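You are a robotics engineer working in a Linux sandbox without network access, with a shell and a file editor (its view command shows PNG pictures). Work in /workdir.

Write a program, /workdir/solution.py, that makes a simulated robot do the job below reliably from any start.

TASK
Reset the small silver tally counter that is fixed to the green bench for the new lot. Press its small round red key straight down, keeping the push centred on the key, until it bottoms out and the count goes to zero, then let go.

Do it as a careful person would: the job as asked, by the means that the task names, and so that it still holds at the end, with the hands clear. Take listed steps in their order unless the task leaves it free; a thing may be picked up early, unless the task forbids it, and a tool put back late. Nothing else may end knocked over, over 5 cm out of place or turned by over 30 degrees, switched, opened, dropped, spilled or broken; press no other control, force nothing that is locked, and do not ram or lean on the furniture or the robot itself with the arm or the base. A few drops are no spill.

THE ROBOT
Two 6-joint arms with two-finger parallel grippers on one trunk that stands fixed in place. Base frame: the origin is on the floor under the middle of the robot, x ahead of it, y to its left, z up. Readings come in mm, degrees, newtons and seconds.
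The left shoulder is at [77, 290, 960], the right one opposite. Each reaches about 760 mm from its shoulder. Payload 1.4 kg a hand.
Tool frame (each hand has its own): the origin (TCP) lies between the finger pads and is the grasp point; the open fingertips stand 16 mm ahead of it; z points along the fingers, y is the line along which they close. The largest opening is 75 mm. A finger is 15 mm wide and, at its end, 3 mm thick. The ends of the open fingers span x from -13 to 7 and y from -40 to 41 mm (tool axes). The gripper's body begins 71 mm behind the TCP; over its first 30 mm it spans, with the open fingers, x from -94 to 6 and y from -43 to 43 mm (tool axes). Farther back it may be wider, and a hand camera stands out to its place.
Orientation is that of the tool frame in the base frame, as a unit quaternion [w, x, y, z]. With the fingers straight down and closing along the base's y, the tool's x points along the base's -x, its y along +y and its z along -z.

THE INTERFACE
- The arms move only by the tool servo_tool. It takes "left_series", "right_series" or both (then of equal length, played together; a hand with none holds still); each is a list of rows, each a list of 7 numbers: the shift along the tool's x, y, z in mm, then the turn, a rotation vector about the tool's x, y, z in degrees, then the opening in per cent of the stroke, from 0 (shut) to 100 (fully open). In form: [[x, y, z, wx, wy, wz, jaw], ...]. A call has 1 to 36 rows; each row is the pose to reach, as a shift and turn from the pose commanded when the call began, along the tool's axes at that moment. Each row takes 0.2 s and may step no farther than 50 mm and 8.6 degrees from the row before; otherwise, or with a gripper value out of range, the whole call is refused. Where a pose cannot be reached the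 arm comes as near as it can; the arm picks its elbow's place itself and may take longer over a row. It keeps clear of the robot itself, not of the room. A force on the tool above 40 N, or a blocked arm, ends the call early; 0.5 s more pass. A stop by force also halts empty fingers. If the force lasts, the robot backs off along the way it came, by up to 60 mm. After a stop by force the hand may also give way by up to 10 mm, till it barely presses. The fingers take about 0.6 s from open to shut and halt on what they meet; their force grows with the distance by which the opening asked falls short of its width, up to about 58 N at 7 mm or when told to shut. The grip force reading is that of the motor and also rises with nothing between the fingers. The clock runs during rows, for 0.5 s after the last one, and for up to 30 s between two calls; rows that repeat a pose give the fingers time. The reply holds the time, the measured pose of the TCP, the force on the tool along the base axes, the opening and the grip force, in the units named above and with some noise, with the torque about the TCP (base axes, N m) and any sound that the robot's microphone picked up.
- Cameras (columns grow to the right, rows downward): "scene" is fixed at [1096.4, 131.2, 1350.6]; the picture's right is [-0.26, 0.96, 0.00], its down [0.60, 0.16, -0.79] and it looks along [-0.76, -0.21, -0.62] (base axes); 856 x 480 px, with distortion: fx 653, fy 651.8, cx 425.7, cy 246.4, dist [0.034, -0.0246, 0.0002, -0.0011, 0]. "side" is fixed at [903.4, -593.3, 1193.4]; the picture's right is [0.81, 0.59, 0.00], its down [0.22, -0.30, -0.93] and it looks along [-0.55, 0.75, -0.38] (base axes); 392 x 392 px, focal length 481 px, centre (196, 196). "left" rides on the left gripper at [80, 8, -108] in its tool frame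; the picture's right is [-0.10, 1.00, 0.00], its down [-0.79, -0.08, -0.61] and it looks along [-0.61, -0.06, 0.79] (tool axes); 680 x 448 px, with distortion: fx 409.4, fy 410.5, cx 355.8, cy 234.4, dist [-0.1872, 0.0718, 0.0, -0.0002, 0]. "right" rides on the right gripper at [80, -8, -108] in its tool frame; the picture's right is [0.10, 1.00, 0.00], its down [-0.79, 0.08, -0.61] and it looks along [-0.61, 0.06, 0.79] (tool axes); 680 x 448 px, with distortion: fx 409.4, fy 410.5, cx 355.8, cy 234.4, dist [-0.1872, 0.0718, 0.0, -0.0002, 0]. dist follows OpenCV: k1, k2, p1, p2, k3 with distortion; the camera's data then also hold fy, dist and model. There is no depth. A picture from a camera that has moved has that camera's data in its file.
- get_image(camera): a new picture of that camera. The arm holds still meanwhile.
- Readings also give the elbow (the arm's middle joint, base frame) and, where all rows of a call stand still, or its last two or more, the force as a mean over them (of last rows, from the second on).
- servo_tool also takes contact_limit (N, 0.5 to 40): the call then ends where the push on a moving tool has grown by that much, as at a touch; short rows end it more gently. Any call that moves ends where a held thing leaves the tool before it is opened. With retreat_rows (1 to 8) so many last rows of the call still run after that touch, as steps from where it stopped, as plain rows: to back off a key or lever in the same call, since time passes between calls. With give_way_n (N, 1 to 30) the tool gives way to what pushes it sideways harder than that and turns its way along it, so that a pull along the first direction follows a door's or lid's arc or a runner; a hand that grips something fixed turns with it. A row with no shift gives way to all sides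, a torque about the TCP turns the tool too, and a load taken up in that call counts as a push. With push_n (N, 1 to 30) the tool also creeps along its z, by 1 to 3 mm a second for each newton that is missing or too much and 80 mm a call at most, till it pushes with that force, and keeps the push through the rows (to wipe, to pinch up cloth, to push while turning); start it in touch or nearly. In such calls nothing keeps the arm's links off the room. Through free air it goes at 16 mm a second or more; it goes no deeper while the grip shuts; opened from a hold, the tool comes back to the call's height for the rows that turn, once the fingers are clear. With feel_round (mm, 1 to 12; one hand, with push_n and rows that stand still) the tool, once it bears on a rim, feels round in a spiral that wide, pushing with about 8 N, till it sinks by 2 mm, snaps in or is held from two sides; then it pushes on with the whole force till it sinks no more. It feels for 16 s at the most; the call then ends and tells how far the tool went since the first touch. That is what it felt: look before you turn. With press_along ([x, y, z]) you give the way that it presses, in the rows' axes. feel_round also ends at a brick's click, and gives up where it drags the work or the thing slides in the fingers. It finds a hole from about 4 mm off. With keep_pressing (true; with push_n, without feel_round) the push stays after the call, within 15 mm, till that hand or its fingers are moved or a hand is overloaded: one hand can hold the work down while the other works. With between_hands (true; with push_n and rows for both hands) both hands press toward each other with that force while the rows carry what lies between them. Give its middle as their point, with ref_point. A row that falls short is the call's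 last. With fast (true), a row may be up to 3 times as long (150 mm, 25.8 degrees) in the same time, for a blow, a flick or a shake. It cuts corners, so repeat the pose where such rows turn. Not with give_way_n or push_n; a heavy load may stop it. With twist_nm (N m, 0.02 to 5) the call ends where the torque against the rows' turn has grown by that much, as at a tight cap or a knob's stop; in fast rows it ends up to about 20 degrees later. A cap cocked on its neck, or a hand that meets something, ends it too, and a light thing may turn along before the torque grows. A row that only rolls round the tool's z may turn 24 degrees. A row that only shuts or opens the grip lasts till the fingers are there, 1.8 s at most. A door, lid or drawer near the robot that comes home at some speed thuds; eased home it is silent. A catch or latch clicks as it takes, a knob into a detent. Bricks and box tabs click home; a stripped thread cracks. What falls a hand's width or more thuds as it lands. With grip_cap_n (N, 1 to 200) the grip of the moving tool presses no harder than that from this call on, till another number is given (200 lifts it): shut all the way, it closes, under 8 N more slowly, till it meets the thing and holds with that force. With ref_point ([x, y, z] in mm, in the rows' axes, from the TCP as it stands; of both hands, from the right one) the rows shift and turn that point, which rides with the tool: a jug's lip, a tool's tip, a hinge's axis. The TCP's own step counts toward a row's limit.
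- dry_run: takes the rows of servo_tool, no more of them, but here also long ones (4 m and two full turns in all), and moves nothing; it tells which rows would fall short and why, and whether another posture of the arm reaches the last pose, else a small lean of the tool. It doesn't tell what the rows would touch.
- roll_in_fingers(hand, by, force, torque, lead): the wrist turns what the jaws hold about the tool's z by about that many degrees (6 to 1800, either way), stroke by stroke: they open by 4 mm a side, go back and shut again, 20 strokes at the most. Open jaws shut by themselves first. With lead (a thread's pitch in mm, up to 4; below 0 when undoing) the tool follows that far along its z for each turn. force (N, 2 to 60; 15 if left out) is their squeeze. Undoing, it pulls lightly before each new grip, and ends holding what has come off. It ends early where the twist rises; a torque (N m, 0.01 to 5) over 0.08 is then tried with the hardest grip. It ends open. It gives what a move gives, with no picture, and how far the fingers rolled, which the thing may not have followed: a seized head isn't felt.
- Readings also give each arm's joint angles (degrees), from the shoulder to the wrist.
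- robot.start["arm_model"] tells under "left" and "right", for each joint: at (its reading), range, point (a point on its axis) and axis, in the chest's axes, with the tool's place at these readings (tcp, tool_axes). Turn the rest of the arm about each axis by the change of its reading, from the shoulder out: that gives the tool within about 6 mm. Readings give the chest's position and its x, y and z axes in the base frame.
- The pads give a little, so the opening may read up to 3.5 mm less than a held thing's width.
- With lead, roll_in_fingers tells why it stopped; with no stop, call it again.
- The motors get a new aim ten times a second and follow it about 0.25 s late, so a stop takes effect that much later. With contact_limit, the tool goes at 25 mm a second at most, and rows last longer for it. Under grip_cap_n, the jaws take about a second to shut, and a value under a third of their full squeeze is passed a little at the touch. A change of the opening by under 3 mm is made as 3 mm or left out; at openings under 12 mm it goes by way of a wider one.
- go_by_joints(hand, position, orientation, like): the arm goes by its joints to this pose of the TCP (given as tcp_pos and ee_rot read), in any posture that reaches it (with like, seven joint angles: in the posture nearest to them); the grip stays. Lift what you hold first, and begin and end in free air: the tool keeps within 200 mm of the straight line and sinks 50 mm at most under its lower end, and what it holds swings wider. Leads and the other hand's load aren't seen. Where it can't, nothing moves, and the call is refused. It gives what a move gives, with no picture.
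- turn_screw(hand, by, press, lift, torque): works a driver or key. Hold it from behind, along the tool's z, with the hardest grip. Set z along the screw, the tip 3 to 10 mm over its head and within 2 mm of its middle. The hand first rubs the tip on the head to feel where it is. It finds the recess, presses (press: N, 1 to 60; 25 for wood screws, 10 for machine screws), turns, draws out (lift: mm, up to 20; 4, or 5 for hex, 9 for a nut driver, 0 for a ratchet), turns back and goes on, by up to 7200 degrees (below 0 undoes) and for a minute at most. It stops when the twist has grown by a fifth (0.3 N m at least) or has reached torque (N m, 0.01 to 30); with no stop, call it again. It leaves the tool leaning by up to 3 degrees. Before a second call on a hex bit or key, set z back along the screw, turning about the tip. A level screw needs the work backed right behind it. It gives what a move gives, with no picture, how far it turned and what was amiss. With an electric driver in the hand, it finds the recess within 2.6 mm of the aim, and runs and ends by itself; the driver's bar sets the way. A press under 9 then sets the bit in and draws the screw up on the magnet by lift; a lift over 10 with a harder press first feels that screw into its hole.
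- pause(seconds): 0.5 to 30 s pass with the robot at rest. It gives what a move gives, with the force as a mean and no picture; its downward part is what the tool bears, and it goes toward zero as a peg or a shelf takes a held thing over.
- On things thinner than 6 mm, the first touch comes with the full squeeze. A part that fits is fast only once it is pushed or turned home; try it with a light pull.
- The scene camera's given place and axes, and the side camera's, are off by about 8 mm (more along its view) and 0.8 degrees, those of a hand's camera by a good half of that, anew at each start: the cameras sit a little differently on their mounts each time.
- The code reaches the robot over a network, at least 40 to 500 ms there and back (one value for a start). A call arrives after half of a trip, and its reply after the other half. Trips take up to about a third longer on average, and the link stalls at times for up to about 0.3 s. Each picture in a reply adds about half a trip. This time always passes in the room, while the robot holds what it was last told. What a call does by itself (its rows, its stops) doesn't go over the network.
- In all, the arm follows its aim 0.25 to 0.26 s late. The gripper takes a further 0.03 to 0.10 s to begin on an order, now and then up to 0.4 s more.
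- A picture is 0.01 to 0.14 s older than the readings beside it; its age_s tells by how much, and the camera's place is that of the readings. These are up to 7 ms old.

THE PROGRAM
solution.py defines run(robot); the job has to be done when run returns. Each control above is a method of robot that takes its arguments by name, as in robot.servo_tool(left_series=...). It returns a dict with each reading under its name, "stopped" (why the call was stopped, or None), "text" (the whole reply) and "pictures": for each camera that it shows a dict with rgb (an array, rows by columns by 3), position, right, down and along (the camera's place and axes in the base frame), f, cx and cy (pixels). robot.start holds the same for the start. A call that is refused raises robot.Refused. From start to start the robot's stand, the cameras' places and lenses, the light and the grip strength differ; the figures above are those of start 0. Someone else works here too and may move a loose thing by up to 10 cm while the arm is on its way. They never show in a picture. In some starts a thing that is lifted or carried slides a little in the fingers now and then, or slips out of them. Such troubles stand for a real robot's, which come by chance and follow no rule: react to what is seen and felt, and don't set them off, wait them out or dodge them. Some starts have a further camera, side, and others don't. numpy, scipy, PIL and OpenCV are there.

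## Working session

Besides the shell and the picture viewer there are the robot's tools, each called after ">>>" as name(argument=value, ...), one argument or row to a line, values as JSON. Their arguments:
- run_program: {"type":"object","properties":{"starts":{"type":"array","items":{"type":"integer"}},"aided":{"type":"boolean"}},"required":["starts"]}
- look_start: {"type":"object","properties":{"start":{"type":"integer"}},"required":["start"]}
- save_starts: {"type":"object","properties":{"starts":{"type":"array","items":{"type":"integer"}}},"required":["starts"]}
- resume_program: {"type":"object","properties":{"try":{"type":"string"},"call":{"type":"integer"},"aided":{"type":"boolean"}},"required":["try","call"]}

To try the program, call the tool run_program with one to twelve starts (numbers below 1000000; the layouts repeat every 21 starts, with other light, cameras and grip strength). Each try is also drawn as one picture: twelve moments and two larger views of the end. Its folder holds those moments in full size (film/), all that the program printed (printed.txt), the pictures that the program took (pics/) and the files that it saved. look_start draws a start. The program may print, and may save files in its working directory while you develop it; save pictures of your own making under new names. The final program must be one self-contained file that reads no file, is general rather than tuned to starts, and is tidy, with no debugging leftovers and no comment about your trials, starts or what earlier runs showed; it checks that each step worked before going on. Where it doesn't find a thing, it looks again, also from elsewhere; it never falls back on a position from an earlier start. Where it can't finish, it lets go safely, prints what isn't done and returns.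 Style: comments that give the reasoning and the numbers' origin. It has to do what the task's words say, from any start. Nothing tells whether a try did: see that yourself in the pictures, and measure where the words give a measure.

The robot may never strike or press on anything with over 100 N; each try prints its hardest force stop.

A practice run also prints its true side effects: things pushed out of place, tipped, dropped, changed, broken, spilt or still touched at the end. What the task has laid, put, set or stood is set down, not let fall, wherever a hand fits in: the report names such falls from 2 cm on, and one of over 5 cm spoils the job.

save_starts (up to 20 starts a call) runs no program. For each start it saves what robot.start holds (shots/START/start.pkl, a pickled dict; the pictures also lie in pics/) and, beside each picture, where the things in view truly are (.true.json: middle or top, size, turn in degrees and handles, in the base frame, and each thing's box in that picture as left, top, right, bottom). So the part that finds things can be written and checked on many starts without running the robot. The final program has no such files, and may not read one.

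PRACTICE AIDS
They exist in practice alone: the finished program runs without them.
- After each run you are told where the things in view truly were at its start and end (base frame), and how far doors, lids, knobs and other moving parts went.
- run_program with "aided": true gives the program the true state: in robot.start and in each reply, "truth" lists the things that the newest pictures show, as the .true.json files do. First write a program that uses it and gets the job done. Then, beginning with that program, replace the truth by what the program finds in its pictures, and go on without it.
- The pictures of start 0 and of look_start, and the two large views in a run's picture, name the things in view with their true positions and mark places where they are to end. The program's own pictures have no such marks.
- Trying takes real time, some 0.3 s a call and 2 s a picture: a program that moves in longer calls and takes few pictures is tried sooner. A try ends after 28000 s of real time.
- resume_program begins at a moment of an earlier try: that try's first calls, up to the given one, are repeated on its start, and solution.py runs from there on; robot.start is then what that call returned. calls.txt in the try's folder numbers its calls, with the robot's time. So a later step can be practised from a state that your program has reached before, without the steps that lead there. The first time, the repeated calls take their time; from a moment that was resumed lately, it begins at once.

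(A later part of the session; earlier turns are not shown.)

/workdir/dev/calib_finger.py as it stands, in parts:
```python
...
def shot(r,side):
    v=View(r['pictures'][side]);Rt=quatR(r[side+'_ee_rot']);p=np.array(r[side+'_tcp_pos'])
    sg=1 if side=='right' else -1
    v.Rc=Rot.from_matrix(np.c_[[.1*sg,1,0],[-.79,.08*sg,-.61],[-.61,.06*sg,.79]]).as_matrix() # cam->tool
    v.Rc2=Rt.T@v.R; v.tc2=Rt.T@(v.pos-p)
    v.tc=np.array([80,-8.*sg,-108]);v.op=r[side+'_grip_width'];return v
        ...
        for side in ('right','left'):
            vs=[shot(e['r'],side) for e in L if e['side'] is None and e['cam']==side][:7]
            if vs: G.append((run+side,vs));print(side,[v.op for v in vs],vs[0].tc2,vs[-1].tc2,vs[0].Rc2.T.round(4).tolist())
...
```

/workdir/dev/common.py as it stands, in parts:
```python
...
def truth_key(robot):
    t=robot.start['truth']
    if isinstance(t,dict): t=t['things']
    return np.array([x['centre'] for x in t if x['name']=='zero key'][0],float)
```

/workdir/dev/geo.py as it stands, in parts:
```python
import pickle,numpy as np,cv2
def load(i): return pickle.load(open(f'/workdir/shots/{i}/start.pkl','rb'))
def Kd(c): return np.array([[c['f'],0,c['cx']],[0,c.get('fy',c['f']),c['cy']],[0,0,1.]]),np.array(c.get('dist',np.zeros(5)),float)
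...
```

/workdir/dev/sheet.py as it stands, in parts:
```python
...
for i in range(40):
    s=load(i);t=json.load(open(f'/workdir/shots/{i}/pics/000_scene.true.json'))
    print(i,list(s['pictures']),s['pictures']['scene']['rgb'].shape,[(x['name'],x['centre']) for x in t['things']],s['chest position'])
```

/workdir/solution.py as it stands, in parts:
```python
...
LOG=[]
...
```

View /workdir/dev/z.png

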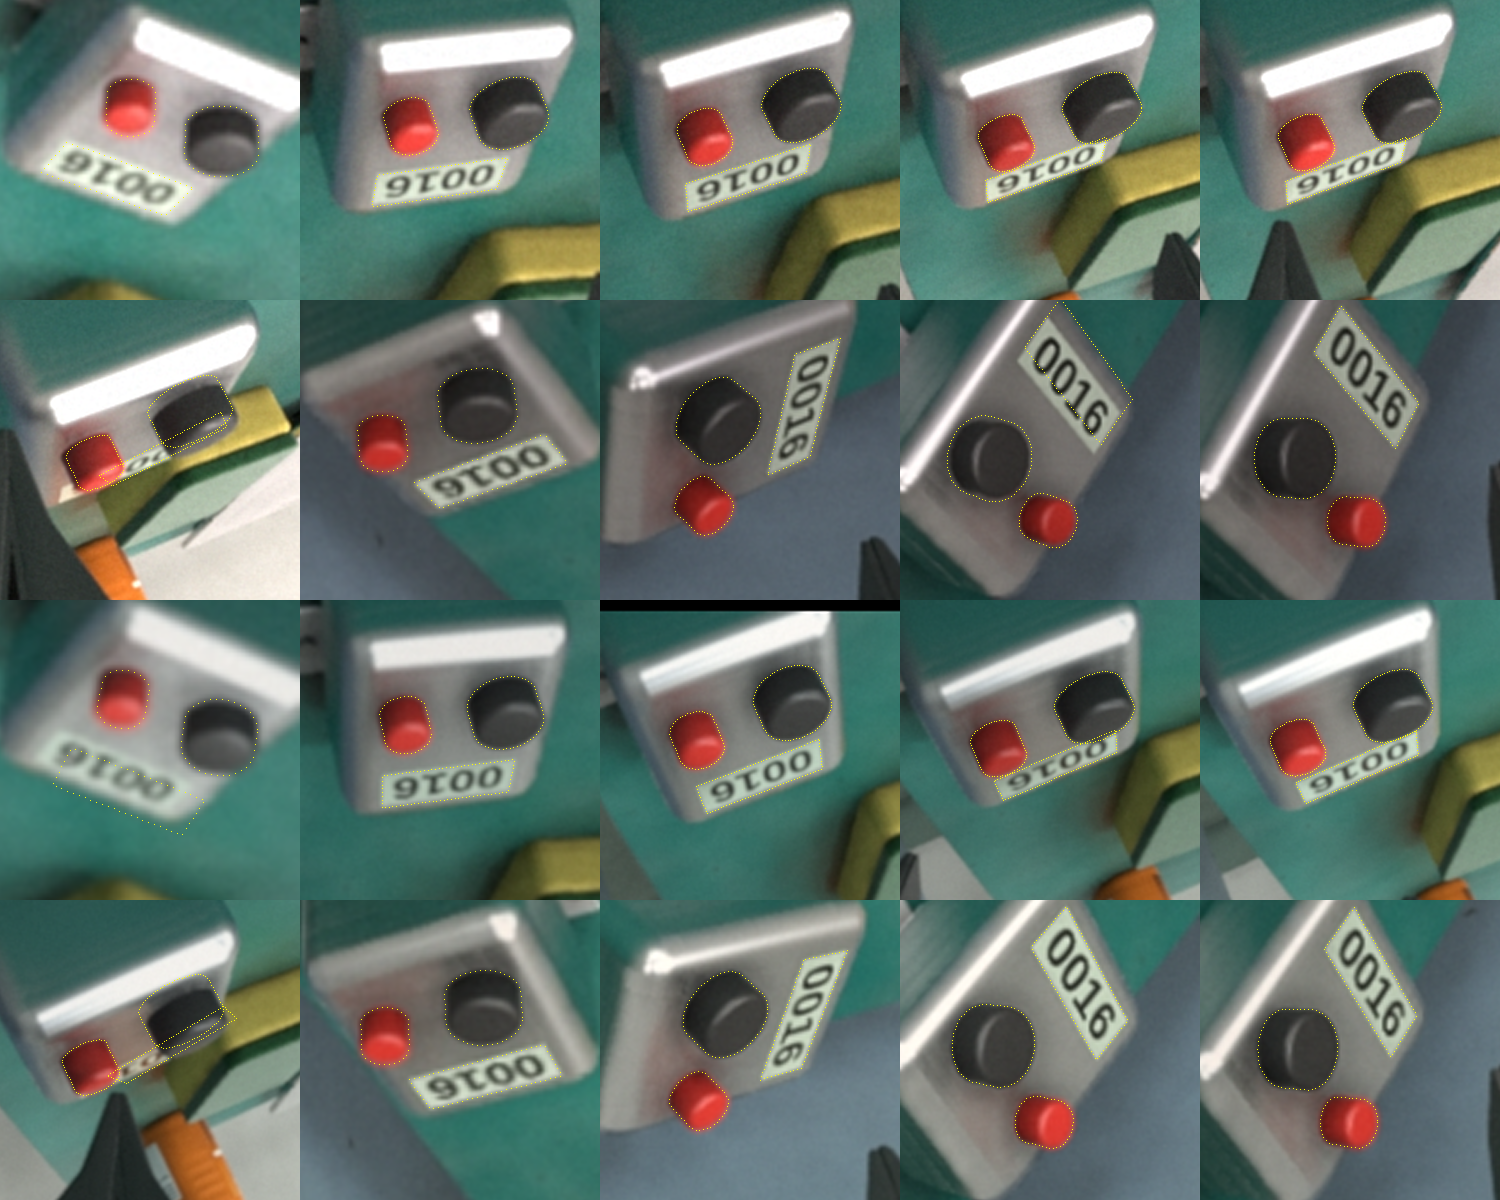

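```bash
cd /workdir; python3 - <<'E'
import pickle
L=pickle.load(open('runs/006_start2/log.pkl','rb'));print({k:v for k,v in L[1]['r'].items() if k not in('pictures','truth')})
s=open('dev/calib_finger.py').read()
s=s.replace("vs=[shot(e['r'],side) for e in L if e['side'] is None and e['cam']==side][:7]","vs=[shot({**[x for x in L[:i] if x['side']][-1]['r'],**e['r']},side) for i,e in enumerate(L) if e['side'] is None and e['cam']==side][:7]")
open('dev/calib_finger.py','w').write(s)
E
time python3 dev/calib_finger.py 006_start2 006_start5 005_start1 && cp dev/z.png dev/zf.png
```

```text
{'stopped': None, 'text': 'taken', 'taken': ''}
right [75.0, 75.0, 75.0, 75.0, 0.0, 0.0] [  78.76   -7.41 -106.56] [  79.53   -7.27 -107.21] [[0.0964, 0.9953, -0.0013], [-0.7872, 0.0755, -0.612], [-0.6091, 0.06, 0.7908]]
left [75.0, 75.0, 75.0, 75.0] [  80.71    8.41 -108.2 ] [  80.68    8.23 -107.84] [[-0.0992, 0.9951, 0.0005], [-0.7873, -0.0782, -0.6116], [-0.6086, -0.061, 0.7911]]
right [75.0, 75.0, 75.0, 75.0, 0.0, 0.0] [  79.27   -7.17 -107.07] [  79.27   -7.28 -106.71] [[0.0961, 0.9954, 0.002], [-0.7869, 0.0772, -0.6123], [-0.6096, 0.0573, 0.7906]]
left [75.0, 75.0, 75.0, 75.0] [  80.99    8.79 -107.89] [  80.78    8.17 -108.04] [[-0.0992, 0.9951, 0.0022], [-0.7874, -0.0771, -0.6117], [-0.6085, -0.0624, 0.7911]]
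right [75.1, 75.1, 0.0, 0.0, 0.0] [  79.37   -7.33 -106.98] [  79.4    -7.33 -107.02] [[0.0972, 0.9953, 0.0], [-0.7866, 0.0768, -0.6127], [-0.6098, 0.0595, 0.7903]]
left [75.1, 75.1] [  80.76    8.38 -108.  ] [  80.76    8.14 -107.83] [[-0.0982, 0.9952, 0.0002], [-0.7877, -0.0776, -0.6112], [-0.6082, -0.0602, 0.7915]]
[ 3.6   0.04  0.17  2.44 -0.83 -0.02]
[ 3.5   0.01  0.17  2.64 -1.03 -0.01]
[ 3.5   0.01  0.17  2.68 -1.06 -0.01]
[ 3.5   0.01  0.17  2.68 -1.07 -0.01]
[ 3.5   0.01  0.17  2.68 -1.07 -0.01]
[ 3.5   0.01  0.17  2.68 -1.06 -0.01]
006_start2right [  2.43  -2.5  -12.43] [0.02 0.4  0.17] -0.05 0.09
006_start2left [-1.62 -0.96 -1.66] [0.12 0.07 0.07] 0.0 0.06
006_start5right [-3.5  -1.51  4.27] [-0.07  0.38 -0.26] -0.21 0.11
006_start5left [ -4.65  -2.04 -12.96] [-0.21  0.06  0.56] 0.14 0.08
005_start1right [-4.42 -0.9  -9.56] [ 0.08  0.29 -0.48] -0.04 0.09
005_start1left [-1.32 -7.12 14.42] [-0.03 -0.06 -1.32] 0.35 0.08
real	0m14.065s
user	0m16.988s
sys	0m0.677s
```

View /workdir/dev/zf.png

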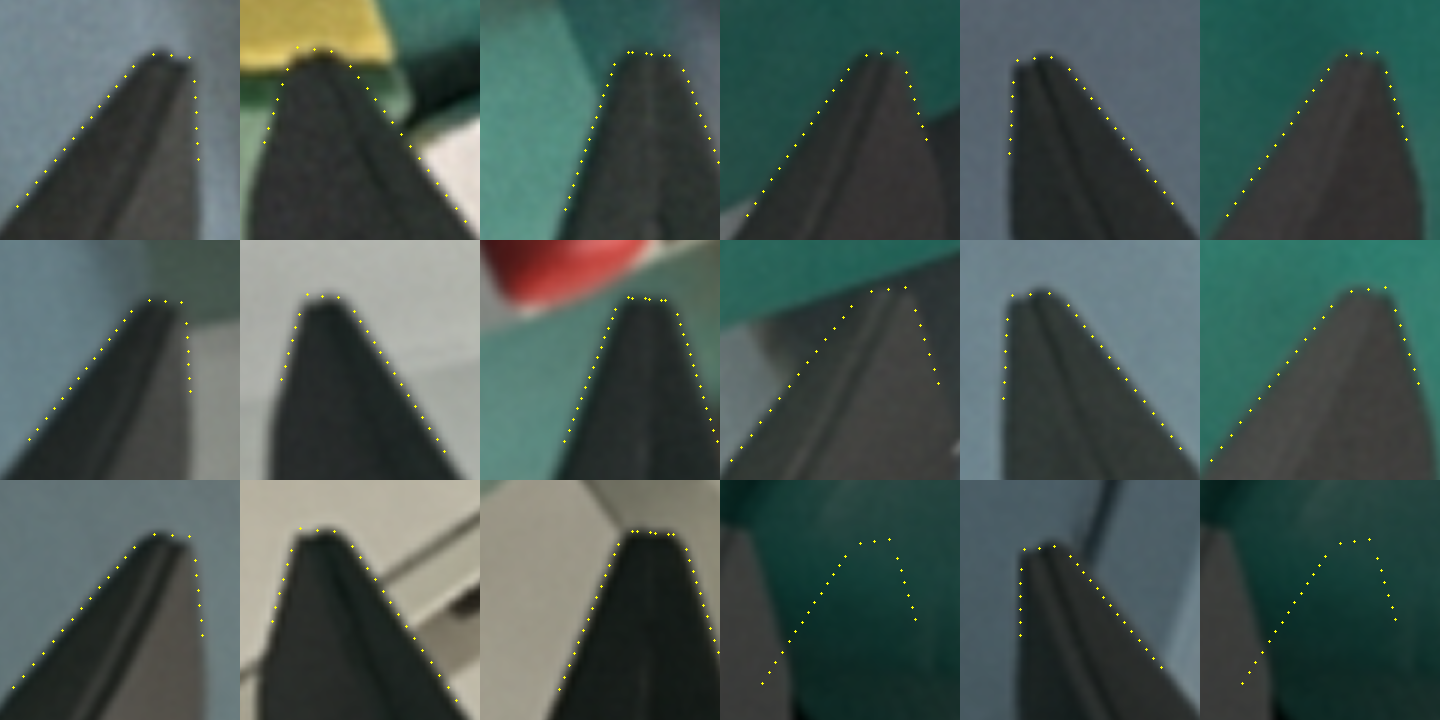

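```bash
cd /workdir; mkdir -p src; cat > src/a_head.py <<'E'
"""Reset the tally counter: press its red key straight down until it bottoms out, then let go.

The key lies near the end of the right arm's reach, so the hand comes in slanted and presses
with the lower edge of its shut fingertips.  The motors' readings are centimetres off and the
key is 11 mm wide, so the fingertip is steered by the hand's camera, which sees both of them.
Lengths are in mm, angles in degrees, forces in N.
"""
from dataclasses import dataclass

import cv2
import numpy as np
from scipy.ndimage import gaussian_filter, gaussian_filter1d, map_coordinates
from scipy.optimize import least_squares
from scipy.spatial.transform import Rotation

UP = np.array([0.0, 0.0, 1.0])


class Unfinished(Exception):
    """The job can't go on from here; the message says why."""


def rotation(vector):
    return Rotation.from_rotvec(vector, degrees=True).as_matrix()


def turn_of(matrix):
    return Rotation.from_matrix(matrix).as_rotvec(degrees=True)


def unit(v):
    return v / np.linalg.norm(v, axis=-1, keepdims=True)


E
cat > src/b_vision.py <<'E'
# ---------------------------------------------------------------------------------- pictures

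class View:
    """One picture with its camera.  `axes` and `place` take camera to base coordinates."""

    def __init__(self, picture):
        self.rgb = np.asarray(picture["rgb"], np.float32)
        self.axes = Rotation.from_matrix(
            np.c_[picture["right"], picture["down"], picture["along"]]).as_matrix()
        self.place = np.array(picture["position"], float)
        self.focal = np.array([picture["f"], picture.get("fy", picture["f"])], float)
        self.centre = np.array([picture["cx"], picture["cy"]], float)
        self.dist = np.array(picture.get("dist", np.zeros(5)), float)
        self.smooth = gaussian_filter(self.rgb, (0.6, 0.6, 0))
        r, g, b = np.moveaxis(self.smooth, 2, 0)
        # One channel for each part, in which that part is brighter than what surrounds it.
        self.red = r - (g + b) / 2
        self.dark = -(r + g + b) / 3
        self.pale_green = -0.5 * self.dark + g - (r + b) / 2

    def project(self, points):
        x, y = points[..., 0] / points[..., 2], points[..., 1] / points[..., 2]
        k1, k2, p1, p2, k3 = self.dist
        r2 = x * x + y * y
        k = 1 + r2 * (k1 + r2 * (k2 + r2 * k3))
        bent = np.stack([x * k + 2 * p1 * x * y + p2 * (r2 + 2 * x * x),
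                         y * k + 2 * p2 * x * y + p1 * (r2 + 2 * y * y)], -1)
        return bent * self.focal + self.centre

    def ray(self, pixel):
        normal = ((np.asarray(pixel, float) - self.centre) / self.focal).reshape(1, 1, 2)
        return unit(np.r_[cv2.undistortPoints(normal, np.eye(3), self.dist)[0, 0], 1.0])

    def holds(self, pixels, margin):
        size = np.array(self.rgb.shape[1::-1])
        return np.all((pixels >= margin) & (pixels <= size - 1 - margin), -1)


def sample(channel, pixels):
    return map_coordinates(channel, [pixels[..., 1], pixels[..., 0]], order=1, mode="nearest")


def step_across(channel, pixels, normals, reach):
    """How much brighter the channel is just inside an outline than just outside it."""
    return sample(channel, pixels - reach * normals) - sample(channel, pixels + reach * normals)


def find_edges(channel, pixels, normals, reach):
    """The steepest fall along each outward normal, to a fraction of a pixel, and its slope."""
    step = 0.25
    along = np.arange(-reach - 1, reach + 1.01, step)
    profiles = sample(channel, pixels[:, None] + along[:, None] * normals[:, None])
    fall = -gaussian_filter1d(profiles, 2, order=1, mode="nearest") / step
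    before, here, after = fall[:, :-2], fall[:, 1:-1], fall[:, 2:]
    peaks = np.where((here >= before) & (here > after), here, 0)
    best = np.argmax(peaks * np.exp(-0.5 * (along[1:-1] / reach) ** 2), 1)
    a, b, c, slope = (m[np.arange(len(best)), best] for m in (before, here, after, peaks))
    between = np.clip(0.5 * (a - c) / np.minimum(a - 2 * b + c, -1e-6), -1, 1)
    return pixels + (along[best + 1] + between * step)[:, None] * normals, slope


def outline(view, cloud, axes, origin, spacing=1.5):
    """Evenly spaced points on a convex body's outline: in the body, in the picture, normals."""
    pixels = view.project(cloud @ axes.T + origin)
    first = cv2.convexHull(pixels.astype(np.float32), returnPoints=False)[:, 0]
    second = np.roll(first, -1)
    sides = pixels[second] - pixels[first]
    ends = np.cumsum(np.linalg.norm(sides, axis=1))
    at = np.linspace(0, ends[-1], max(16, int(ends[-1] / spacing)) + 2)[1:-1]
    k = np.searchsorted(ends, at)
    share = (1 - (ends[k] - at) / np.linalg.norm(sides[k], axis=1))[:, None]
    points = cloud[first[k]] * (1 - share) + cloud[second[k]] * share
    seen = pixels[first[k]] + share * sides[k]
    normals = unit(sides[k, ::-1] * [1, -1])
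    normals *= np.sign(np.sum(normals * (seen - pixels[first].mean(0)), 1))[:, None]
    return points, seen, normals


def covered(pixels, shape, margin):
    shape = cv2.convexHull(shape.astype(np.float32))
    return np.array([cv2.pointPolygonTest(shape, (float(u), float(v)), True) > -margin
                     for u, v in pixels])


# ----------------------------------------------------------------------------------- counter
# The counter's own frame: the origin is the middle of the red key's top at rest, x points to
# the display, y to the black count key, z up.  The sizes were measured in close pictures.

SCALE = 1.0
KEY_GAP = 25.0 * SCALE
RED_RADIUS, BLACK_RADIUS, KEY_FILLET = 5.69 * SCALE, 8.84 * SCALE, 1.35 * SCALE
KEY_HEIGHT = 8.8 * SCALE
KEY_STROKE = 5.0
DISPLAY_X, DISPLAY_Y, DISPLAY_Z = np.array([24.46, 38.95]) * SCALE, np.array([-4.37, 31.87]) * SCALE, -9.3 * SCALE


def key_cloud(y, radius, top):
    angles = np.linspace(0, 2 * np.pi, 48, endpoint=False)
    rings = [(radius, -KEY_HEIGHT)] + [
        (radius - KEY_FILLET * (1 - np.cos(a)), top - KEY_FILLET * (1 - np.sin(a)))
        for a in np.radians([0, 30, 60, 90])]
    return np.vstack([np.c_[r * np.cos(angles), y + r * np.sin(angles), np.full(48, z)]
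                      for r, z in rings])


RED_KEY = key_cloud(0.0, RED_RADIUS, 0.0)
BLACK_KEY = key_cloud(KEY_GAP, BLACK_RADIUS, -0.25)
DISPLAY = np.array([[x, y, DISPLAY_Z] for x in DISPLAY_X for y in DISPLAY_Y])
RED_MIDDLE = -KEY_HEIGHT / 2 * UP


@dataclass
class Sighting:
    """The counter's frame in a view's camera coordinates, and how well the outlines agreed."""
    view: View
    axes: np.ndarray
    origin: np.ndarray
    sunk: float = 0.0
    agreement: tuple = (0.0, 0.0, 0.0)          # share of the outline: red, black, display

    def in_base(self):
        return self.view.axes @ self.axes, self.view.place + self.view.axes @ self.origin

    def pixels(self, points):
        return self.view.project(points @ self.axes.T + self.origin)

    def elevation(self):
        return np.degrees(np.arcsin(-unit(self.origin) @ self.axes[:, 2]))


def red_spots(view):
    """Middle and area of each compact patch that is red, not orange or brown."""
    r, g, b = np.moveaxis(view.smooth, 2, 0)
    mask = (r - g > 25) & (r > 1.35 * g) & (g - b < 0.4 * (r - g)) & (b - g < 0.6 * (r - g))
    count, labels, stats, _ = cv2.connectedComponentsWithStats(mask.astype(np.uint8))
    spots = []
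    for k in range(1, count):
        if not 10 <= stats[k, cv2.CC_STAT_AREA] <= 6000:
            continue
        rows, columns = np.nonzero(labels == k)
        redness = view.red[rows, columns]
        # The key tints the shiny case around it; half of its own redness leaves that out.
        core = np.c_[columns, rows][redness > 0.5 * np.percentile(redness, 90)]
        if len(core) < 8:
            continue
        short, long = np.sqrt(np.abs(np.linalg.eigvalsh(np.cov(core.T))))
        if long < 2.2 * short and len(core) > 0.7 * 4 * np.pi * short * long:
            spots.append((core.mean(0), len(core)))
    return spots


def pair_with_black_key(view, spot, axes, distance, turns, scales):
    """Hold the red key on its spot; try turns about the vertical and distances for the black."""
    ray = view.ray(spot)
    turned = axes @ rotation(np.outer(turns, UP))
    middles = distance * np.multiply.outer(scales, ray)[:, None] + KEY_GAP * turned[:, :, 1]
    # The black key's outline hardly changes its shape over so short a way: shift one copy.
    _, shape, normals = outline(view, BLACK_KEY - [0, KEY_GAP, 0] - RED_MIDDLE, axes, ray * distance)
    pixels = view.project(middles)[:, :, None] + (shape - spot) / scales[:, None, None, None]
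    reach = max(1.2, 0.12 * np.ptp(shape[:, 0]) / 2)
    inside = -sample(view.dark, pixels - reach * normals)
    outside = -sample(view.dark, pixels + reach * normals)
    scores = np.clip((outside - inside) / (outside + inside + 20), -0.2, 0.2).mean(-1) / 0.2
    i, j = np.unravel_index(np.argmax(scores), scores.shape)
    return scores[i, j], turned[j], ray * distance * scales[i] - turned[j] @ RED_MIDDLE


def settle_on_display(view, axes, origin):
    """Try leans and turns about the red key until the display's edges fit.

    A hand's readings may be 10 degrees off, which moves the display by more than the fine fit
    can take in.  Leans about the line of sight are made up for by the black key's place.
    """
    middle = origin + axes @ RED_MIDDLE
    black = view.project(middle + KEY_GAP * axes[:, 1])
    best = (-np.inf, axes, origin)
    for swing in np.arange(-15, 15.1, 2.5):
        swung = rotation(swing * axes[:, 2]) @ axes
        now, wanted = view.project(middle + KEY_GAP * swung[:, 1]) - view.project(middle), black - view.project(middle)
        twist = np.degrees(np.arctan2(now[0] * wanted[1] - now[1] * wanted[0], now @ wanted))
        swung = rotation(twist * unit(middle)) @ swung
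        moved = middle * np.linalg.norm(now) / np.linalg.norm(wanted)
        for lean in np.arange(-13, 13.1, 1.0):
            tried = swung @ rotation([0, lean, 0])
            if abs(twist) > 13:
                continue
            place = moved - tried @ RED_MIDDLE
            _, pixels, normals = outline(view, DISPLAY, tried, place)
            score = np.clip(step_across(view.pale_green, pixels, normals, 1.2), -12, 12).mean()
            if score > best[0]:
                best = (score, tried, place)
    return best[1], best[2]


def fit_counter(view, axes, origin, trust, sunk=None, finger=None):
    """Fit the outlines of both keys and of the display to the picture's edges.

    `trust` is how far (degrees) the given axes may be off.  With `sunk`, a first guess, the
    red key's travel is fitted too.  `finger` is the outline of a fingertip that hides edges.
    """
    def pose(x):
        return axes @ rotation(x[:3]), origin + x[3:6]

    # Unknowns: turn, shift, the key's travel, and how much blur swells each of three outlines.
    x = np.zeros(10)
    x[6] = sunk or 0.0
    for reach in (4.0, 3.0, 2.0, 1.5):
        sunk_before = float(np.clip(x[6], 0, KEY_HEIGHT - 2))
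        clouds = (key_cloud(0.0, RED_RADIUS, -sunk_before), BLACK_KEY, DISPLAY)
        in_front = [] if finger is None else [finger]
        matches = []
        for cloud, channel in zip(clouds, (view.red, view.dark, view.pale_green)):
            points, pixels, normals = outline(view, cloud, *pose(x))
            free = view.holds(pixels, 3)
            for shape in in_front:
                free &= ~covered(pixels, shape, 3)
            if cloud is DISPLAY and Sighting(view, *pose(x)).elevation() < 14:
                free[:] = False                     # seen edge on, it is a mere line
            in_front.append(pixels)
            edges, slope = find_edges(channel, pixels[free], normals[free], reach)
            matches.append((points[free], edges, normals[free], np.clip(slope / 12, 0, 1)))

        def gaps(x):
            turned, place = pose(x)
            result = []
            for part, (points, edges, normals, _) in enumerate(matches):
                if part == 0:
                    rides = np.clip((points[:, 2] + KEY_HEIGHT) / (KEY_HEIGHT - sunk_before - KEY_FILLET), 0, 1)
                    points = points - np.outer(rides * (x[6] - sunk_before), UP)
                pixels = view.project(points @ turned.T + place)
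                result.append(np.sum((pixels - edges) * normals, 1) + x[7 + part])
            return result

        def misfit(x):
            tolerance = reach / 5
            soft = [m[3] * np.sign(g) * np.sqrt(np.log1p((g / tolerance) ** 2)) * tolerance
                    for g, m in zip(gaps(x), matches)]
            # Neighbouring edge points share their errors, so a prior's sigma counts as 0.7 px.
            return np.concatenate(soft + [0.7 * x[:3] / trust, x[3:6] / 100,
                                          [x[6] * (10 if sunk is None else 0.01)], 3 * x[7:]])

        x = least_squares(misfit, x, method="lm", max_nfev=150).x
    agreement = tuple(float(np.mean((np.abs(g) < 0.8) & (m[3] > 0.2))) if len(g) >= 8 else 0.0
                      for g, m in zip(gaps(x), matches))
    return Sighting(view, *pose(x), float(x[6]), agreement)


def counter_candidates(view):
    """Red spots with a larger dark key at the right distance beside them, the best first."""
    found = []
    for spot, area in red_spots(view):
        ray = view.ray(spot)
        level = view.axes.T
        _, shape, _ = outline(view, RED_KEY - RED_MIDDLE, level, ray * 300)
        distance = 300 * np.sqrt(cv2.contourArea(shape.astype(np.float32)) / area)
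        score, axes, origin = pair_with_black_key(
            view, spot, level, distance, np.arange(0, 360, 4.0), np.geomspace(0.8, 1.25, 19))
        if score > 0.45:
            found.append((score, Sighting(view, axes, origin)))
    return [sighting for _, sighting in sorted(found, key=lambda f: -f[0])]


def find_counter(view):
    """The counter anywhere in a hand's picture, borne out by both keys and the display."""
    for rough in counter_candidates(view)[:4]:
        sighting = fit_counter(view, *settle_on_display(view, rough.axes, rough.origin), trust=6)
        red, black, display = sighting.agreement
        if red > 0.7 and black > 0.55 and display > 0.45:
            return sighting
    return None


def follow_counter(view, last, finger=None, sunk=None):
    """The counter in a new picture, near where the last sighting and the readings put it."""
    axes, key = last.in_base()
    axes, origin = view.axes.T @ axes, view.axes.T @ (key - view.place)
    middle = origin + axes @ (RED_MIDDLE - UP * (sunk or 0.0) / 2)
    expected = view.project(middle)
    size = 2 * RED_RADIUS * view.focal[0] / middle[2]
    spots = [s for s, area in red_spots(view)
             if np.linalg.norm(s - expected) < 3 * size and 0.2 < area / size ** 2 < 2]
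    if not spots:
        return None
    spot = min(spots, key=lambda s: np.linalg.norm(s - expected))
    origin = origin + view.ray(spot) * np.linalg.norm(middle) - middle
    _, _, origin = pair_with_black_key(
        view, view.project(origin + axes @ RED_MIDDLE), axes,
        np.linalg.norm(origin + axes @ RED_MIDDLE), np.zeros(1), np.geomspace(0.88, 1.14, 27))
    sighting = fit_counter(view, axes, origin, 1.0, sunk, finger)
    red, black, _ = sighting.agreement
    return sighting if red > 0.55 and black > 0.5 else None


E
cat > dev/lib.py <<'E'
import pickle,json,sys,time
exec(''.join(open('/workdir/src/'+f).read() for f in ('a_head.py','b_vision.py')))
np.set_printoptions(precision=2,suppress=True,linewidth=200)
def load(i): return pickle.load(open(f'/workdir/shots/{i}/start.pkl','rb'))
def truekey(i): return np.array([x['centre'] for x in json.load(open(f'/workdir/shots/{i}/pics/000_scene.true.json'))['things'] if x['name']=='zero key'][0])+[0,0,4]
def overlay(s,name='',size=300,span=70,extra=(),at=(12,12,-5)):
    v=s.view;c=s.pixels(np.array(at,float));k=size/(span*v.focal[0]/s.origin[2]);h=size/2
    im=cv2.warpAffine(v.rgb[:,:,::-1].astype(np.uint8),np.array([[k,0,h-k*c[0]],[0,k,h-k*c[1]]]),(size,size),flags=cv2.INTER_CUBIC)
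    for P in (key_cloud(0,RED_RADIUS,-s.sunk),BLACK_KEY,DISPLAY):
        for p in outline(v,P,s.axes,s.origin)[1]: cv2.circle(im,tuple(np.round((p-c)*k+h).astype(int)),0,(0,255,255),-1)
    for p in extra: cv2.circle(im,tuple(np.round((p-c)*k+h).astype(int)),1,(255,255,0),-1)
    cv2.putText(im,name,(3,14),0,.45,(255,0,255),1);return im
def grid(ims,n,path='/workdir/dev/z.png'):
    ims=list(ims)
    while len(ims)%n: ims.append(np.zeros_like(ims[0]))
    cv2.imwrite(path,np.vstack([np.hstack(ims[k:k+n]) for k in range(0,len(ims),n)]))
E
cat > dev/test_scene.py <<'E'
exec(open('/workdir/dev/lib.py').read())
ratios={'scene':[],'side':[]}
for i in range(40):
    st=load(i);key=truekey(i);line=f'{i}'
    for cam in ('scene','side'):
        t0=time.time();v=View(st['pictures'][cam]);C=counter_candidates(v)
        line+=f' | {cam} {len(red_spots(v))} spots {len(C)} cand'
        if C:
            a,p=C[0].in_base();line+=f' err {np.round(p-key)} yaw {turn_of(a)[2]:.0f}'
            if np.linalg.norm(np.cross(unit(p-v.place),key-v.place))<40:
                s=fit_counter(v,v.axes.T,C[0].origin,0.8)
                if s.agreement[0]>.7 and s.agreement[1]>.6:
                    ratios[cam].append(np.linalg.norm(s.origin)/np.linalg.norm(key-v.place));line+=f' ratio {ratios[cam][-1]:.3f} {np.round(s.agreement,2)}'
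    print(line)
for k,r in ratios.items(): print(k,len(r),np.median(r),np.mean(r),np.std(r))
for s in (2,5):
    for e in pickle.load(open(f'runs/006_start{s}/log.pkl','rb')):
        if e['side'] is None:
            t0=time.time();v=View(e['r']['pictures'][e['cam']]);S=find_counter(v)
            print(s,e['tag'],None if S is None else (S.in_base()[1]-[687,-34,828],turn_of(S.in_base()[0]),np.round(S.agreement,2),S.elevation().round()),round(time.time()-t0,2))
E
python3 dev/test_scene.py
```

```text
0 | scene 1 spots 1 cand err [ 2. 10. 24.] yaw -4 ratio 1.028 [1.  0.9 1. ] | side 1 spots 1 cand err [ -95.  333. -224.] yaw -20
1 | scene 1 spots 1 cand err [ -7.  15. -14.] yaw -4 ratio 1.013 [0.89 0.88 0.  ] | side 1 spots 1 cand err [ 2. 23. 10.] yaw -4 ratio 1.021 [1.   0.94 1.  ]
2 | scene 1 spots 1 cand err [4. 9. 8.] yaw -4 ratio 1.018 [0.89 0.85 1.  ] | side 1 spots 1 cand err [-161.  348. -228.] yaw -12
3 | scene 1 spots 1 cand err [34. 20. 30.] yaw -4 ratio 0.996 [1.   0.85 1.  ] | side 1 spots 1 cand err [-229.  129. -160.] yaw -24
4 | scene 1 spots 1 cand err [ 27.  -6. -24.] yaw 4 | side 1 spots 1 cand err [18. 28. 30.] yaw -4 ratio 1.012 [1.   0.85 0.92]
5 | scene 1 spots 1 cand err [  5. -17. -39.] yaw -4 | side 1 spots 1 cand err [14. 18. 19.] yaw -4 ratio 1.038 [1.   0.97 1.  ]
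6 | scene 1 spots 1 cand err [ -9.  -4. -14.] yaw 0 ratio 1.037 [1.   0.87 1.  ] | side 1 spots 1 cand err [-131.  353. -206.] yaw -24
7 | scene 1 spots 1 cand err [15.  3. -9.] yaw 4 | side 1 spots 1 cand err [-37.  28. -41.] yaw -4 ratio 1.020 [1. 1. 0.]
8 | scene 1 spots 1 cand err [-12.  16. -30.] yaw -4 ratio 1.028 [0.71 1.   0.  ] | side 2 spots 2 cand err [ 9. 32. 18.] yaw 0 ratio 1.016 [1.   0.91 1.  ]
9 | scene 3 spots 1 cand err [ 182.  104. -244.] yaw 0 | side 1 spots 1 cand err [-97. 121.  64.] yaw 8
10 | scene 2 spots 2 cand err [ -4.  24. -16.] yaw 0 | side 1 spots 1 cand err [ 7. 31. 31.] yaw -4 ratio 1.028 [1.   0.91 1.  ]
11 | scene 1 spots 1 cand err [27. 22. 34.] yaw -4 ratio 1.011 [1.   0.88 1.  ] | side 1 spots 1 cand err [-154.  338. -289.] yaw -20
12 | scene 1 spots 1 cand err [  1.   3. -17.] yaw -4 | side 1 spots 1 cand err [-74.  71.  30.] yaw 8 ratio 0.992 [0.94 0.7  0.94]
13 | scene 1 spots 1 cand err [ 23.  30. -46.] yaw 4 | side 1 spots 1 cand err [-34.  18. -34.] yaw -8 ratio 1.024 [1. 1. 0.]
14 | scene 1 spots 1 cand err [-30.  24. -33.] yaw -4 ratio 1.042 [0.92 0.86 0.  ] | side 1 spots 1 cand err [-539. -151. -241.] yaw -72
15 | scene 1 spots 1 cand err [ 3. 24. 30.] yaw 4 ratio 0.990 [1.   0.86 1.  ] | side 1 spots 1 cand err [-9. -7. -6.] yaw -4 ratio 1.045 [1.   0.88 1.  ]
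16 | scene 1 spots 1 cand err [ 0.  7. 18.] yaw -4 ratio 1.016 [0.96 0.9  1.  ] | side 1 spots 1 cand err [-207.  132. -144.] yaw -12
17 | scene 1 spots 1 cand err [ 9.  7. -0.] yaw -4 ratio 1.028 [0.93 1.   1.  ] | side 1 spots 1 cand err [32. 29. 19.] yaw 0 ratio 1.009 [1.   0.88 1.  ]
18 | scene 2 spots 1 cand err [-12.   7. -12.] yaw -4 | side 1 spots 1 cand err [ 205.  200. -132.] yaw 24
19 | scene 1 spots 1 cand err [-1.  4.  5.] yaw -4 ratio 1.005 [1. 1. 1.] | side 1 spots 1 cand err [37. 55. 43.] yaw -4 ratio 1.008 [0.94 0.89 0.9 ]
20 | scene 1 spots 1 cand err [-30.  14. -25.] yaw -4 ratio 1.038 [1. 1. 0.] | side 1 spots 1 cand err [47. 61. 26.] yaw -4 ratio 1.022 [0.94 0.75 0.96]
21 | scene 1 spots 1 cand err [ 26.  24. -30.] yaw 4 | side 1 spots 1 cand err [-63.  20. -37.] yaw -8 ratio 1.017 [0.85 1.   0.  ]
22 | scene 1 spots 1 cand err [ 1. 13. 12.] yaw -4 ratio 1.036 [1.   0.88 1.  ] | side 1 spots 1 cand err [-226.  346. -251.] yaw -20
23 | scene 1 spots 1 cand err [-13.   6. -34.] yaw -4 ratio 1.011 [1. 1. 0.] | side 1 spots 1 cand err [22. 19.  8.] yaw -4 ratio 1.017 [0.94 0.89 0.93]
24 | scene 1 spots 1 cand err [-10.  -6.  -2.] yaw -4 | side 2 spots 2 cand err [ 8. 27. 22.] yaw 0 ratio 1.033 [0.89 0.72 1.  ]
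25 | scene 1 spots 1 cand err [-38.  15. -63.] yaw -4 ratio 1.029 [0.72 1.   0.4 ] | side 1 spots 1 cand err [ 186.  162. -115.] yaw 28 ratio 1.116 [0.75 1.   0.25]
26 | scene 1 spots 1 cand err [ 15. -15.  15.] yaw -4 ratio 1.014 [0.85 1.   0.99] | side 2 spots 2 cand err [-147.  326. -220.] yaw -12
27 | scene 1 spots 1 cand err [22. -0. 17.] yaw 0 ratio 1.005 [0.88 0.81 1.  ] | side 1 spots 1 cand err [-281.  332. -210.] yaw -20
28 | scene 2 spots 2 cand err [ 3.  3. -6.] yaw 0 | side 1 spots 1 cand err [ 5. -3.  2.] yaw -4 ratio 1.028 [1.   0.89 1.  ]
29 | scene 1 spots 1 cand err [-8. -5.  4.] yaw 0 ratio 1.018 [0.96 0.84 1.  ] | side 1 spots 1 cand err [-53.  42. -41.] yaw -8 ratio 1.006 [1. 1. 0.]
30 | scene 1 spots 1 cand err [-17.  18. -31.] yaw -4 | side 1 spots 1 cand err [-50.  46.  25.] yaw 4 ratio 0.997 [1.   0.85 1.  ]
31 | scene 1 spots 1 cand err [ 3. -1. 10.] yaw -4 | side 2 spots 2 cand err [ 30. -99. 129.] yaw -96
32 | scene 1 spots 1 cand err [ 23.  23. -67.] yaw 0 | side 1 spots 1 cand err [-154.  294. -260.] yaw -16
33 | scene 1 spots 1 cand err [ 2. 15. 24.] yaw 0 ratio 1.006 [1.   0.86 1.  ] | side 1 spots 1 cand err [-40.  13. -35.] yaw -4 ratio 1.002 [1. 1. 0.]
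34 | scene 1 spots 1 cand err [-21.  29. -25.] yaw -4 ratio 1.011 [1. 1. 0.] | side 1 spots 1 cand err [-12.  -2.  -2.] yaw -4 ratio 1.040 [1.   0.92 0.97]
35 | scene 1 spots 1 cand err [-17.  -6.  -4.] yaw -8 | side 1 spots 1 cand err [-240.  215. -190.] yaw -24
36 | scene 1 spots 1 cand err [-25.  14. -16.] yaw -4 ratio 1.023 [0.89 1.   0.  ] | side 1 spots 1 cand err [21. 49. 38.] yaw -4 ratio 1.010 [0.95 0.83 0.92]
37 | scene 1 spots 1 cand err [13.  6. 19.] yaw -4 | side 4 spots 3 cand err [-209.  348. -226.] yaw -16
38 | scene 1 spots 1 cand err [-31.  -6. -21.] yaw -4 ratio 1.040 [0.89 1.   0.  ] | side 1 spots 1 cand err [35. 46. 24.] yaw -4 ratio 1.022 [0.94 0.76 1.  ]
39 | scene 1 spots 1 cand err [-21.   7. -19.] yaw 0 | side 2 spots 1 cand err [-3. 16. 14.] yaw 0 ratio 1.026 [1.   0.86 1.  ]
scene 23 1.0178941729510542 1.0192771725663643 0.014026111462132233
side 24 1.0204450419184075 1.0228850895290973 0.023299729165206867
2 look (array([18.49, 20.48, 28.65]), array([ 3.16, -6.46, -1.31]), array([1., 1., 1.]), np.float64(38.0)) 0.12
2 look2 (array([19.14, 27.  , 34.05]), array([ 3.41, -6.99, -0.54]), array([1., 1., 1.]), np.float64(34.0)) 0.15
2 look3 (array([16.31, 26.5 , 33.8 ]), array([ 3.67, -6.82, -0.33]), array([0.91, 1.  , 1.  ]), np.float64(33.0)) 0.12
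2 look4 (array([ 8.43, 22.06, 31.79]), array([ 3.86, -6.92, -0.63]), array([1.  , 1.  , 0.99]), np.float64(26.0)) 0.14
2 shut (array([ 8.44, 22.48, 31.28]), array([ 3.88, -6.99, -0.39]), array([1.  , 1.  , 0.98]), np.float64(27.0)) 0.17
2 low None 0.21
2 L1 (array([ 5.34, -0.65, -1.63]), array([-1.7 ,  0.07,  1.83]), array([1., 1., 1.]), np.float64(35.0)) 0.11
2 L2 (array([ 3.4 , -3.96, -0.21]), array([-2.24, -0.4 ,  1.34]), array([1.  , 1.  , 0.99]), np.float64(31.0)) 0.11
2 L3 (array([ 2.87, -2.61, -1.05]), array([-2.76, -0.08,  1.37]), array([1.  , 0.93, 1.  ]), np.float64(47.0)) 0.1
2 L4 (array([ 4.73, -2.14, -0.38]), array([-2.9 , -0.49,  1.27]), array([1., 1., 1.]), np.float64(42.0)) 0.1
5 look (array([ 26.58,   5.38, -21.8 ]), array([ 6.13, 10.57,  5.15]), array([1.  , 0.89, 0.53]), np.float64(29.0)) 0.17
5 look2 (array([13.38, -1.62, -7.3 ]), array([ 2.15,  0.31, -1.47]), array([1., 1., 1.]), np.float64(38.0)) 0.11
5 look3 (array([11.85, -3.73, -5.43]), array([ 2.38,  0.47, -1.13]), array([1., 1., 1.]), np.float64(36.0)) 0.11
5 look4 (array([15.41, -3.72, -2.58]), array([ 2.55,  0.26, -1.07]), array([1.  , 0.97, 1.  ]), np.float64(26.0)) 0.12
5 shut (array([14.69, -3.64, -2.74]), array([ 2.44,  0.38, -0.85]), array([1., 1., 1.]), np.float64(28.0)) 0.12
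5 low None 0.16
5 L1 (array([-10.13,   0.01,   1.01]), array([ 1.01, -0.53, -3.63]), array([1., 1., 1.]), np.float64(36.0)) 0.1
5 L2 (array([-3.39,  1.31, -2.57]), array([ 0.68, -0.69, -4.24]), array([1.  , 1.  , 0.99]), np.float64(31.0)) 0.11
5 L3 (array([-0.47,  3.38, -1.33]), array([ 0.6 ,  0.45, -4.5 ]), array([1.  , 1.  , 0.99]), np.float64(44.0)) 0.1
5 L4 (array([-0.4 ,  4.12, -3.63]), array([ 1.27,  0.24, -4.1 ]), array([1., 1., 1.]), np.float64(39.0)) 0.09
```

```bash
cd /workdir; cat > src/d_arm.py <<'E'
# --------------------------------------------------------------------------------------- arm

BASE, SHOULDER, ELBOW, PITCH, YAW, ROLL = range(6)
REAL_JOINTS = [0, 1, 3, 4, 5, 6]        # the third of the seven readings is a dummy


class Arm:
    """The right arm, commanded joint by joint through its kinematic model."""

    def __init__(self, robot):
        self.robot = robot
        start = robot.start
        model = start["arm_model"]["right"]
        chest, chest_axes = np.array(start["chest position"]), np.array(start["chest axes"]).T
        self.rest = np.array(model["at"])[REAL_JOINTS]
        self.limits = np.array(model["range"])[REAL_JOINTS]
        self.points = np.array(model["point"])[REAL_JOINTS] @ chest_axes.T + chest
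        self.axes = unit(np.array(model["axis"])[REAL_JOINTS] @ chest_axes.T)
        self.tool_axes = Rotation.from_matrix(chest_axes @ np.array(model["tool_axes"]).T).as_matrix()
        self.tcp = chest_axes @ model["tcp"] + chest
        self.command = self.rest.copy()
        self.jaw = 100.0
        self.read(start)

    def read(self, reply):
        self.reply = reply
        self.angles = np.array(reply["right_joint angles"], float)[REAL_JOINTS]

    def pose(self, angles):
        """The tool's axes and the TCP at these joint angles."""
        axes, tcp = self.tool_axes, self.tcp
        turns = rotation(self.axes * (angles - self.rest)[:, None])
        for turn, point in zip(turns[::-1], self.points[::-1]):
            axes, tcp = turn @ axes, turn @ (tcp - point) + point
        return axes, tcp

    def send(self, path, jaw=None):
        """Play a list of joint commands, one row each."""
        self.jaw = self.jaw if jaw is None else jaw
        axes, tcp = self.pose(self.command)
        rows = [[*map(float, axes.T @ (p - tcp)), *map(float, turn_of(axes.T @ a)), float(self.jaw)]
                for a, p in map(self.pose, path)]
        self.read(self.robot.servo_tool(right_series=rows))
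        self.command = np.array(path[-1], float)


E
cat > dev/exp1.py <<'E'
import pickle
np.set_printoptions(precision=2,suppress=True,linewidth=200)
def run(robot):
    A=Arm(robot);LOG=[]
    def go(q,n=1,hold=0,jaw=None,tag=''):
        q=np.array(q,float);A.send([A.command+(q-A.command)*min(1,k/n) for k in range(1,n+1+hold)],jaw)
        print(tag,'cmd',q,'q',A.angles,'lag',q-A.angles,A.reply['right_grip_width'],A.reply['right_grasp_force'])
        LOG.append(dict(side='right',tag=tag,r=A.reply,q=q))
    def snap(tag): LOG.append(dict(side=None,cam='right',tag=tag,r=robot.get_image(camera='right')))
    go([22,44,44,60,90,0],10,tag='look')
    q=np.array([20,62,33,30,90,42.])
    go(q,8,tag='pre')
    a,p=A.pose(q);x,y,z,w=Rotation.from_matrix(a).as_quat()
    t=A.reply['t']
    r=robot.go_by_joints(hand='right',position=list(p),orientation=[w,x,y,z],like=[q[0],q[1],0,*q[2:]]);A.read(r);print(r['text'],t);print('lag',q-A.angles)
    snap('a')
    for jaw in (60,30,16,8,0):
        go(q,1,3,jaw,'jaw');snap('jaw')
    for j,st,n in ((PITCH,.2,9),(YAW,.2,7),(SHOULDER,.3,9),(ELBOW,.3,8),(BASE,.2,5),(ROLL,.3,4)):
        for d in [st]*n+[-st]*(2*n)+[st]*n:
            q=q.copy();q[j]+=d;go(q,tag=f'j{j}')
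    pickle.dump(LOG,open('log.pkl','wb'))
E
cat src/a_head.py src/b_vision.py src/d_arm.py dev/exp1.py > solution.py
```

```text
(no output)
```

>>> run_program(
  starts=[2],
)

```text
start 2: the program ran to its end; ended at 154 s after 182 calls; force stops 0; side effects: none; picture: runs/007_start2/film.png
truly, at the start (base frame, mm): zero key middle [687.0, -34.0, 824.0], slid to -0.0 (shut 0.0, open 5.0); count key middle [687.0, -9.0, 824.0], slid to -0.0 (shut 0.0, open 5.0); top drawer middle [576.0, 225.0, 650.0], slid to 0.0 (shut 0.0, open 380.0)
truly, at the end (base frame, mm): zero key middle [687.0, -34.0, 824.0], slid to -0.0 (shut 0.0, open 5.0); count key middle [687.0, -9.0, 824.0], slid to -0.0 (shut 0.0, open 5.0); sponge middle [870.0, 50.0, 796.0]; hand brush middle [720.0, -310.0, 919.0], turned -87.0 degrees; blue wiping cloth middle [765.0, 180.0, 783.0], its own corners [[701.0, 237.0, 781.0], [700.0, 231.0, 783.0], [703.0, 231.0, 784.0], [706.0, 236.0, 786.0]], 27% lying open; kitchen scale tare button middle [908.0, 155.0, 799.0], slid to -0.0 (shut 0.0, open 2.0); small spray bottle middle [1070.0, 15.0, 892.0], turned 170.0 degrees; dustpan middle [940.0, -320.0, 912.0], turned -90.0 degrees; top drawer middle [576.0, 225.0, 650.0], slid to 0.0 (shut 0.0, open 380.0); small spray bottle trigger middle [1100.0, 9.0, 960.0], turned to -0.0 degrees (shut 0.0, open 20.0)
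truly, parts that move: zero key slides from 0 (shut) to 5 (open) mm: -0 at the start, -0 to -0 on the way, -0 at the end; count key slides from 0 (shut) to 5 (open) mm: -0 at the start, -0 to -0 on the way, -0 at the end; top drawer slides from 0 (shut) to 380 (open) mm: 0 at the start, 0 to 0 on the way, 0 at the end; kitchen scale tare button slides from 0 (shut) to 2 (open) mm: -0 at the start, -0 to -0 on the way, -0 at the end; small spray bottle trigger turns from 0 (shut) to 20 (open) degrees: -0 at the start, -0 to -0 on the way, -0 at the end
-0.1 -0.4  0.4 -0.1  0.  -0.2] 0.0 41.1
j0 cmd [19.2 62.  33.  30.  90.  42. ] q [19.2 62.7 30.8 31.2 90.  42.1] lag [ 0.  -0.7  2.2 -1.2  0.  -0.1] 0.0 40.8
j0 cmd [19.4 62.  33.  30.  90.  42. ] q [19.4 62.6 32.7 29.9 90.  42.2] lag [ 0.  -0.6  0.3  0.1  0.  -0.2] 0.0 40.3
j0 cmd [19.6 62.  33.  30.  90.  42. ] q [19.4 62.6 32.7 29.8 90.  42.2] lag [ 0.2 -0.6  0.3  0.2  0.  -0.2] 0.0 40.7
j0 cmd [19.8 62.  33.  30.  90.  42. ] q [19.5 62.8 31.  31.2 89.9 42.1] lag [ 0.3 -0.8  2.  -1.2  0.1 -0.1] 0.0 41.2
j0 cmd [20. 62. 33. 30. 90. 42.] q [19.8 62.8 31.  31.2 89.9 42.1] lag [ 0.2 -0.8  2.  -1.2  0.1 -0.1] 0.0 40.5
j5 cmd [20.  62.  33.  30.  90.  42.3] q [19.8 62.8 31.  31.2 89.9 42.1] lag [ 0.2 -0.8  2.  -1.2  0.1  0.2] 0.0 40.8
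j5 cmd [20.  62.  33.  30.  90.  42.6] q [19.8 62.8 31.6 30.6 89.9 42.3] lag [ 0.2 -0.8  1.4 -0.6  0.1  0.3] 0.0 40.6
j5 cmd [20.  62.  33.  30.  90.  42.9] q [19.8 62.8 31.6 30.7 89.8 42.3] lag [ 0.2 -0.8  1.4 -0.7  0.2  0.6] 0.0 40.8
j5 cmd [20.  62.  33.  30.  90.  43.2] q [19.8 62.8 31.6 30.7 89.9 42.8] lag [ 0.2 -0.8  1.4 -0.7  0.1  0.4] 0.0 40.8
j5 cmd [20.  62.  33.  30.  90.  42.9] q [19.8 62.7 32.6 30.2 89.9 42.8] lag [ 0.2 -0.7  0.4 -0.2  0.1  0.1] 0.0 41.1
j5 cmd [20.  62.  33.  30.  90.  42.6] q [19.8 62.7 32.5 30.2 89.9 42.8] lag [ 0.2 -0.7  0.5 -0.2  0.1 -0.2] 0.0 40.7
j5 cmd [20.  62.  33.  30.  90.  42.3] q [19.8 62.7 32.5 30.2 89.9 42.4] lag [ 0.2 -0.7  0.5 -0.2  0.1 -0.1] 0.0 40.9
j5 cmd [20. 62. 33. 30. 90. 42.] q [19.8 62.7 32.5 30.2 89.9 42.4] lag [ 0.2 -0.7  0.5 -0.2  0.1 -0.4] 0.0 41.0
j5 cmd [20.  62.  33.  30.  90.  41.7] q [19.8 62.7 31.8 30.6 89.9 42.2] lag [ 0.2 -0.7  1.2 -0.6  0.1 -0.5] 0.0 41.0
j5 cmd [20.  62.  33.  30.  90.  41.4] q [19.8 62.8 30.9 31.2 89.9 41.8] lag [ 0.2 -0.8  2.1 -1.2  0.1 -0.4] 0.0 41.0
j5 cmd [20.  62.  33.  30.  90.  41.1] q [19.8 62.6 32.4 30.4 89.9 41.5] lag [ 0.2 -0.6  0.6 -0.4  0.1 -0.4] 0.0 40.6
j5 cmd [20.  62.  33.  30.  90.  40.8] q [19.8 62.7 32.5 30.3 89.9 41.4] lag [ 0.2 -0.7  0.5 -0.3  0.1 -0.6] 0.0 41.3
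j5 cmd [20.  62.  33.  30.  90.  41.1] q [19.8 62.7 32.5 30.3 89.9 41.4] lag [ 0.2 -0.7  0.5 -0.3  0.1 -0.3] 0.0 40.7
j5 cmd [20.  62.  33.  30.  90.  41.4] q [19.9 62.7 32.5 30.3 89.9 41.5] lag [ 0.1 -0.7  0.5 -0.3  0.1 -0.1] 0.0 40.9
j5 cmd [20.  62.  33.  30.  90.  41.7] q [19.9 62.7 32.5 30.3 89.9 41.5] lag [ 0.1 -0.7  0.5 -0.3  0.1  0.2] 0.0 41.0
j5 cmd [20. 62. 33. 30. 90. 42.] q [19.9 62.7 32.5 30.3 89.8 41.7] lag [ 0.1 -0.7  0.5 -0.3  0.2  0.3] 0.0 40.4
```

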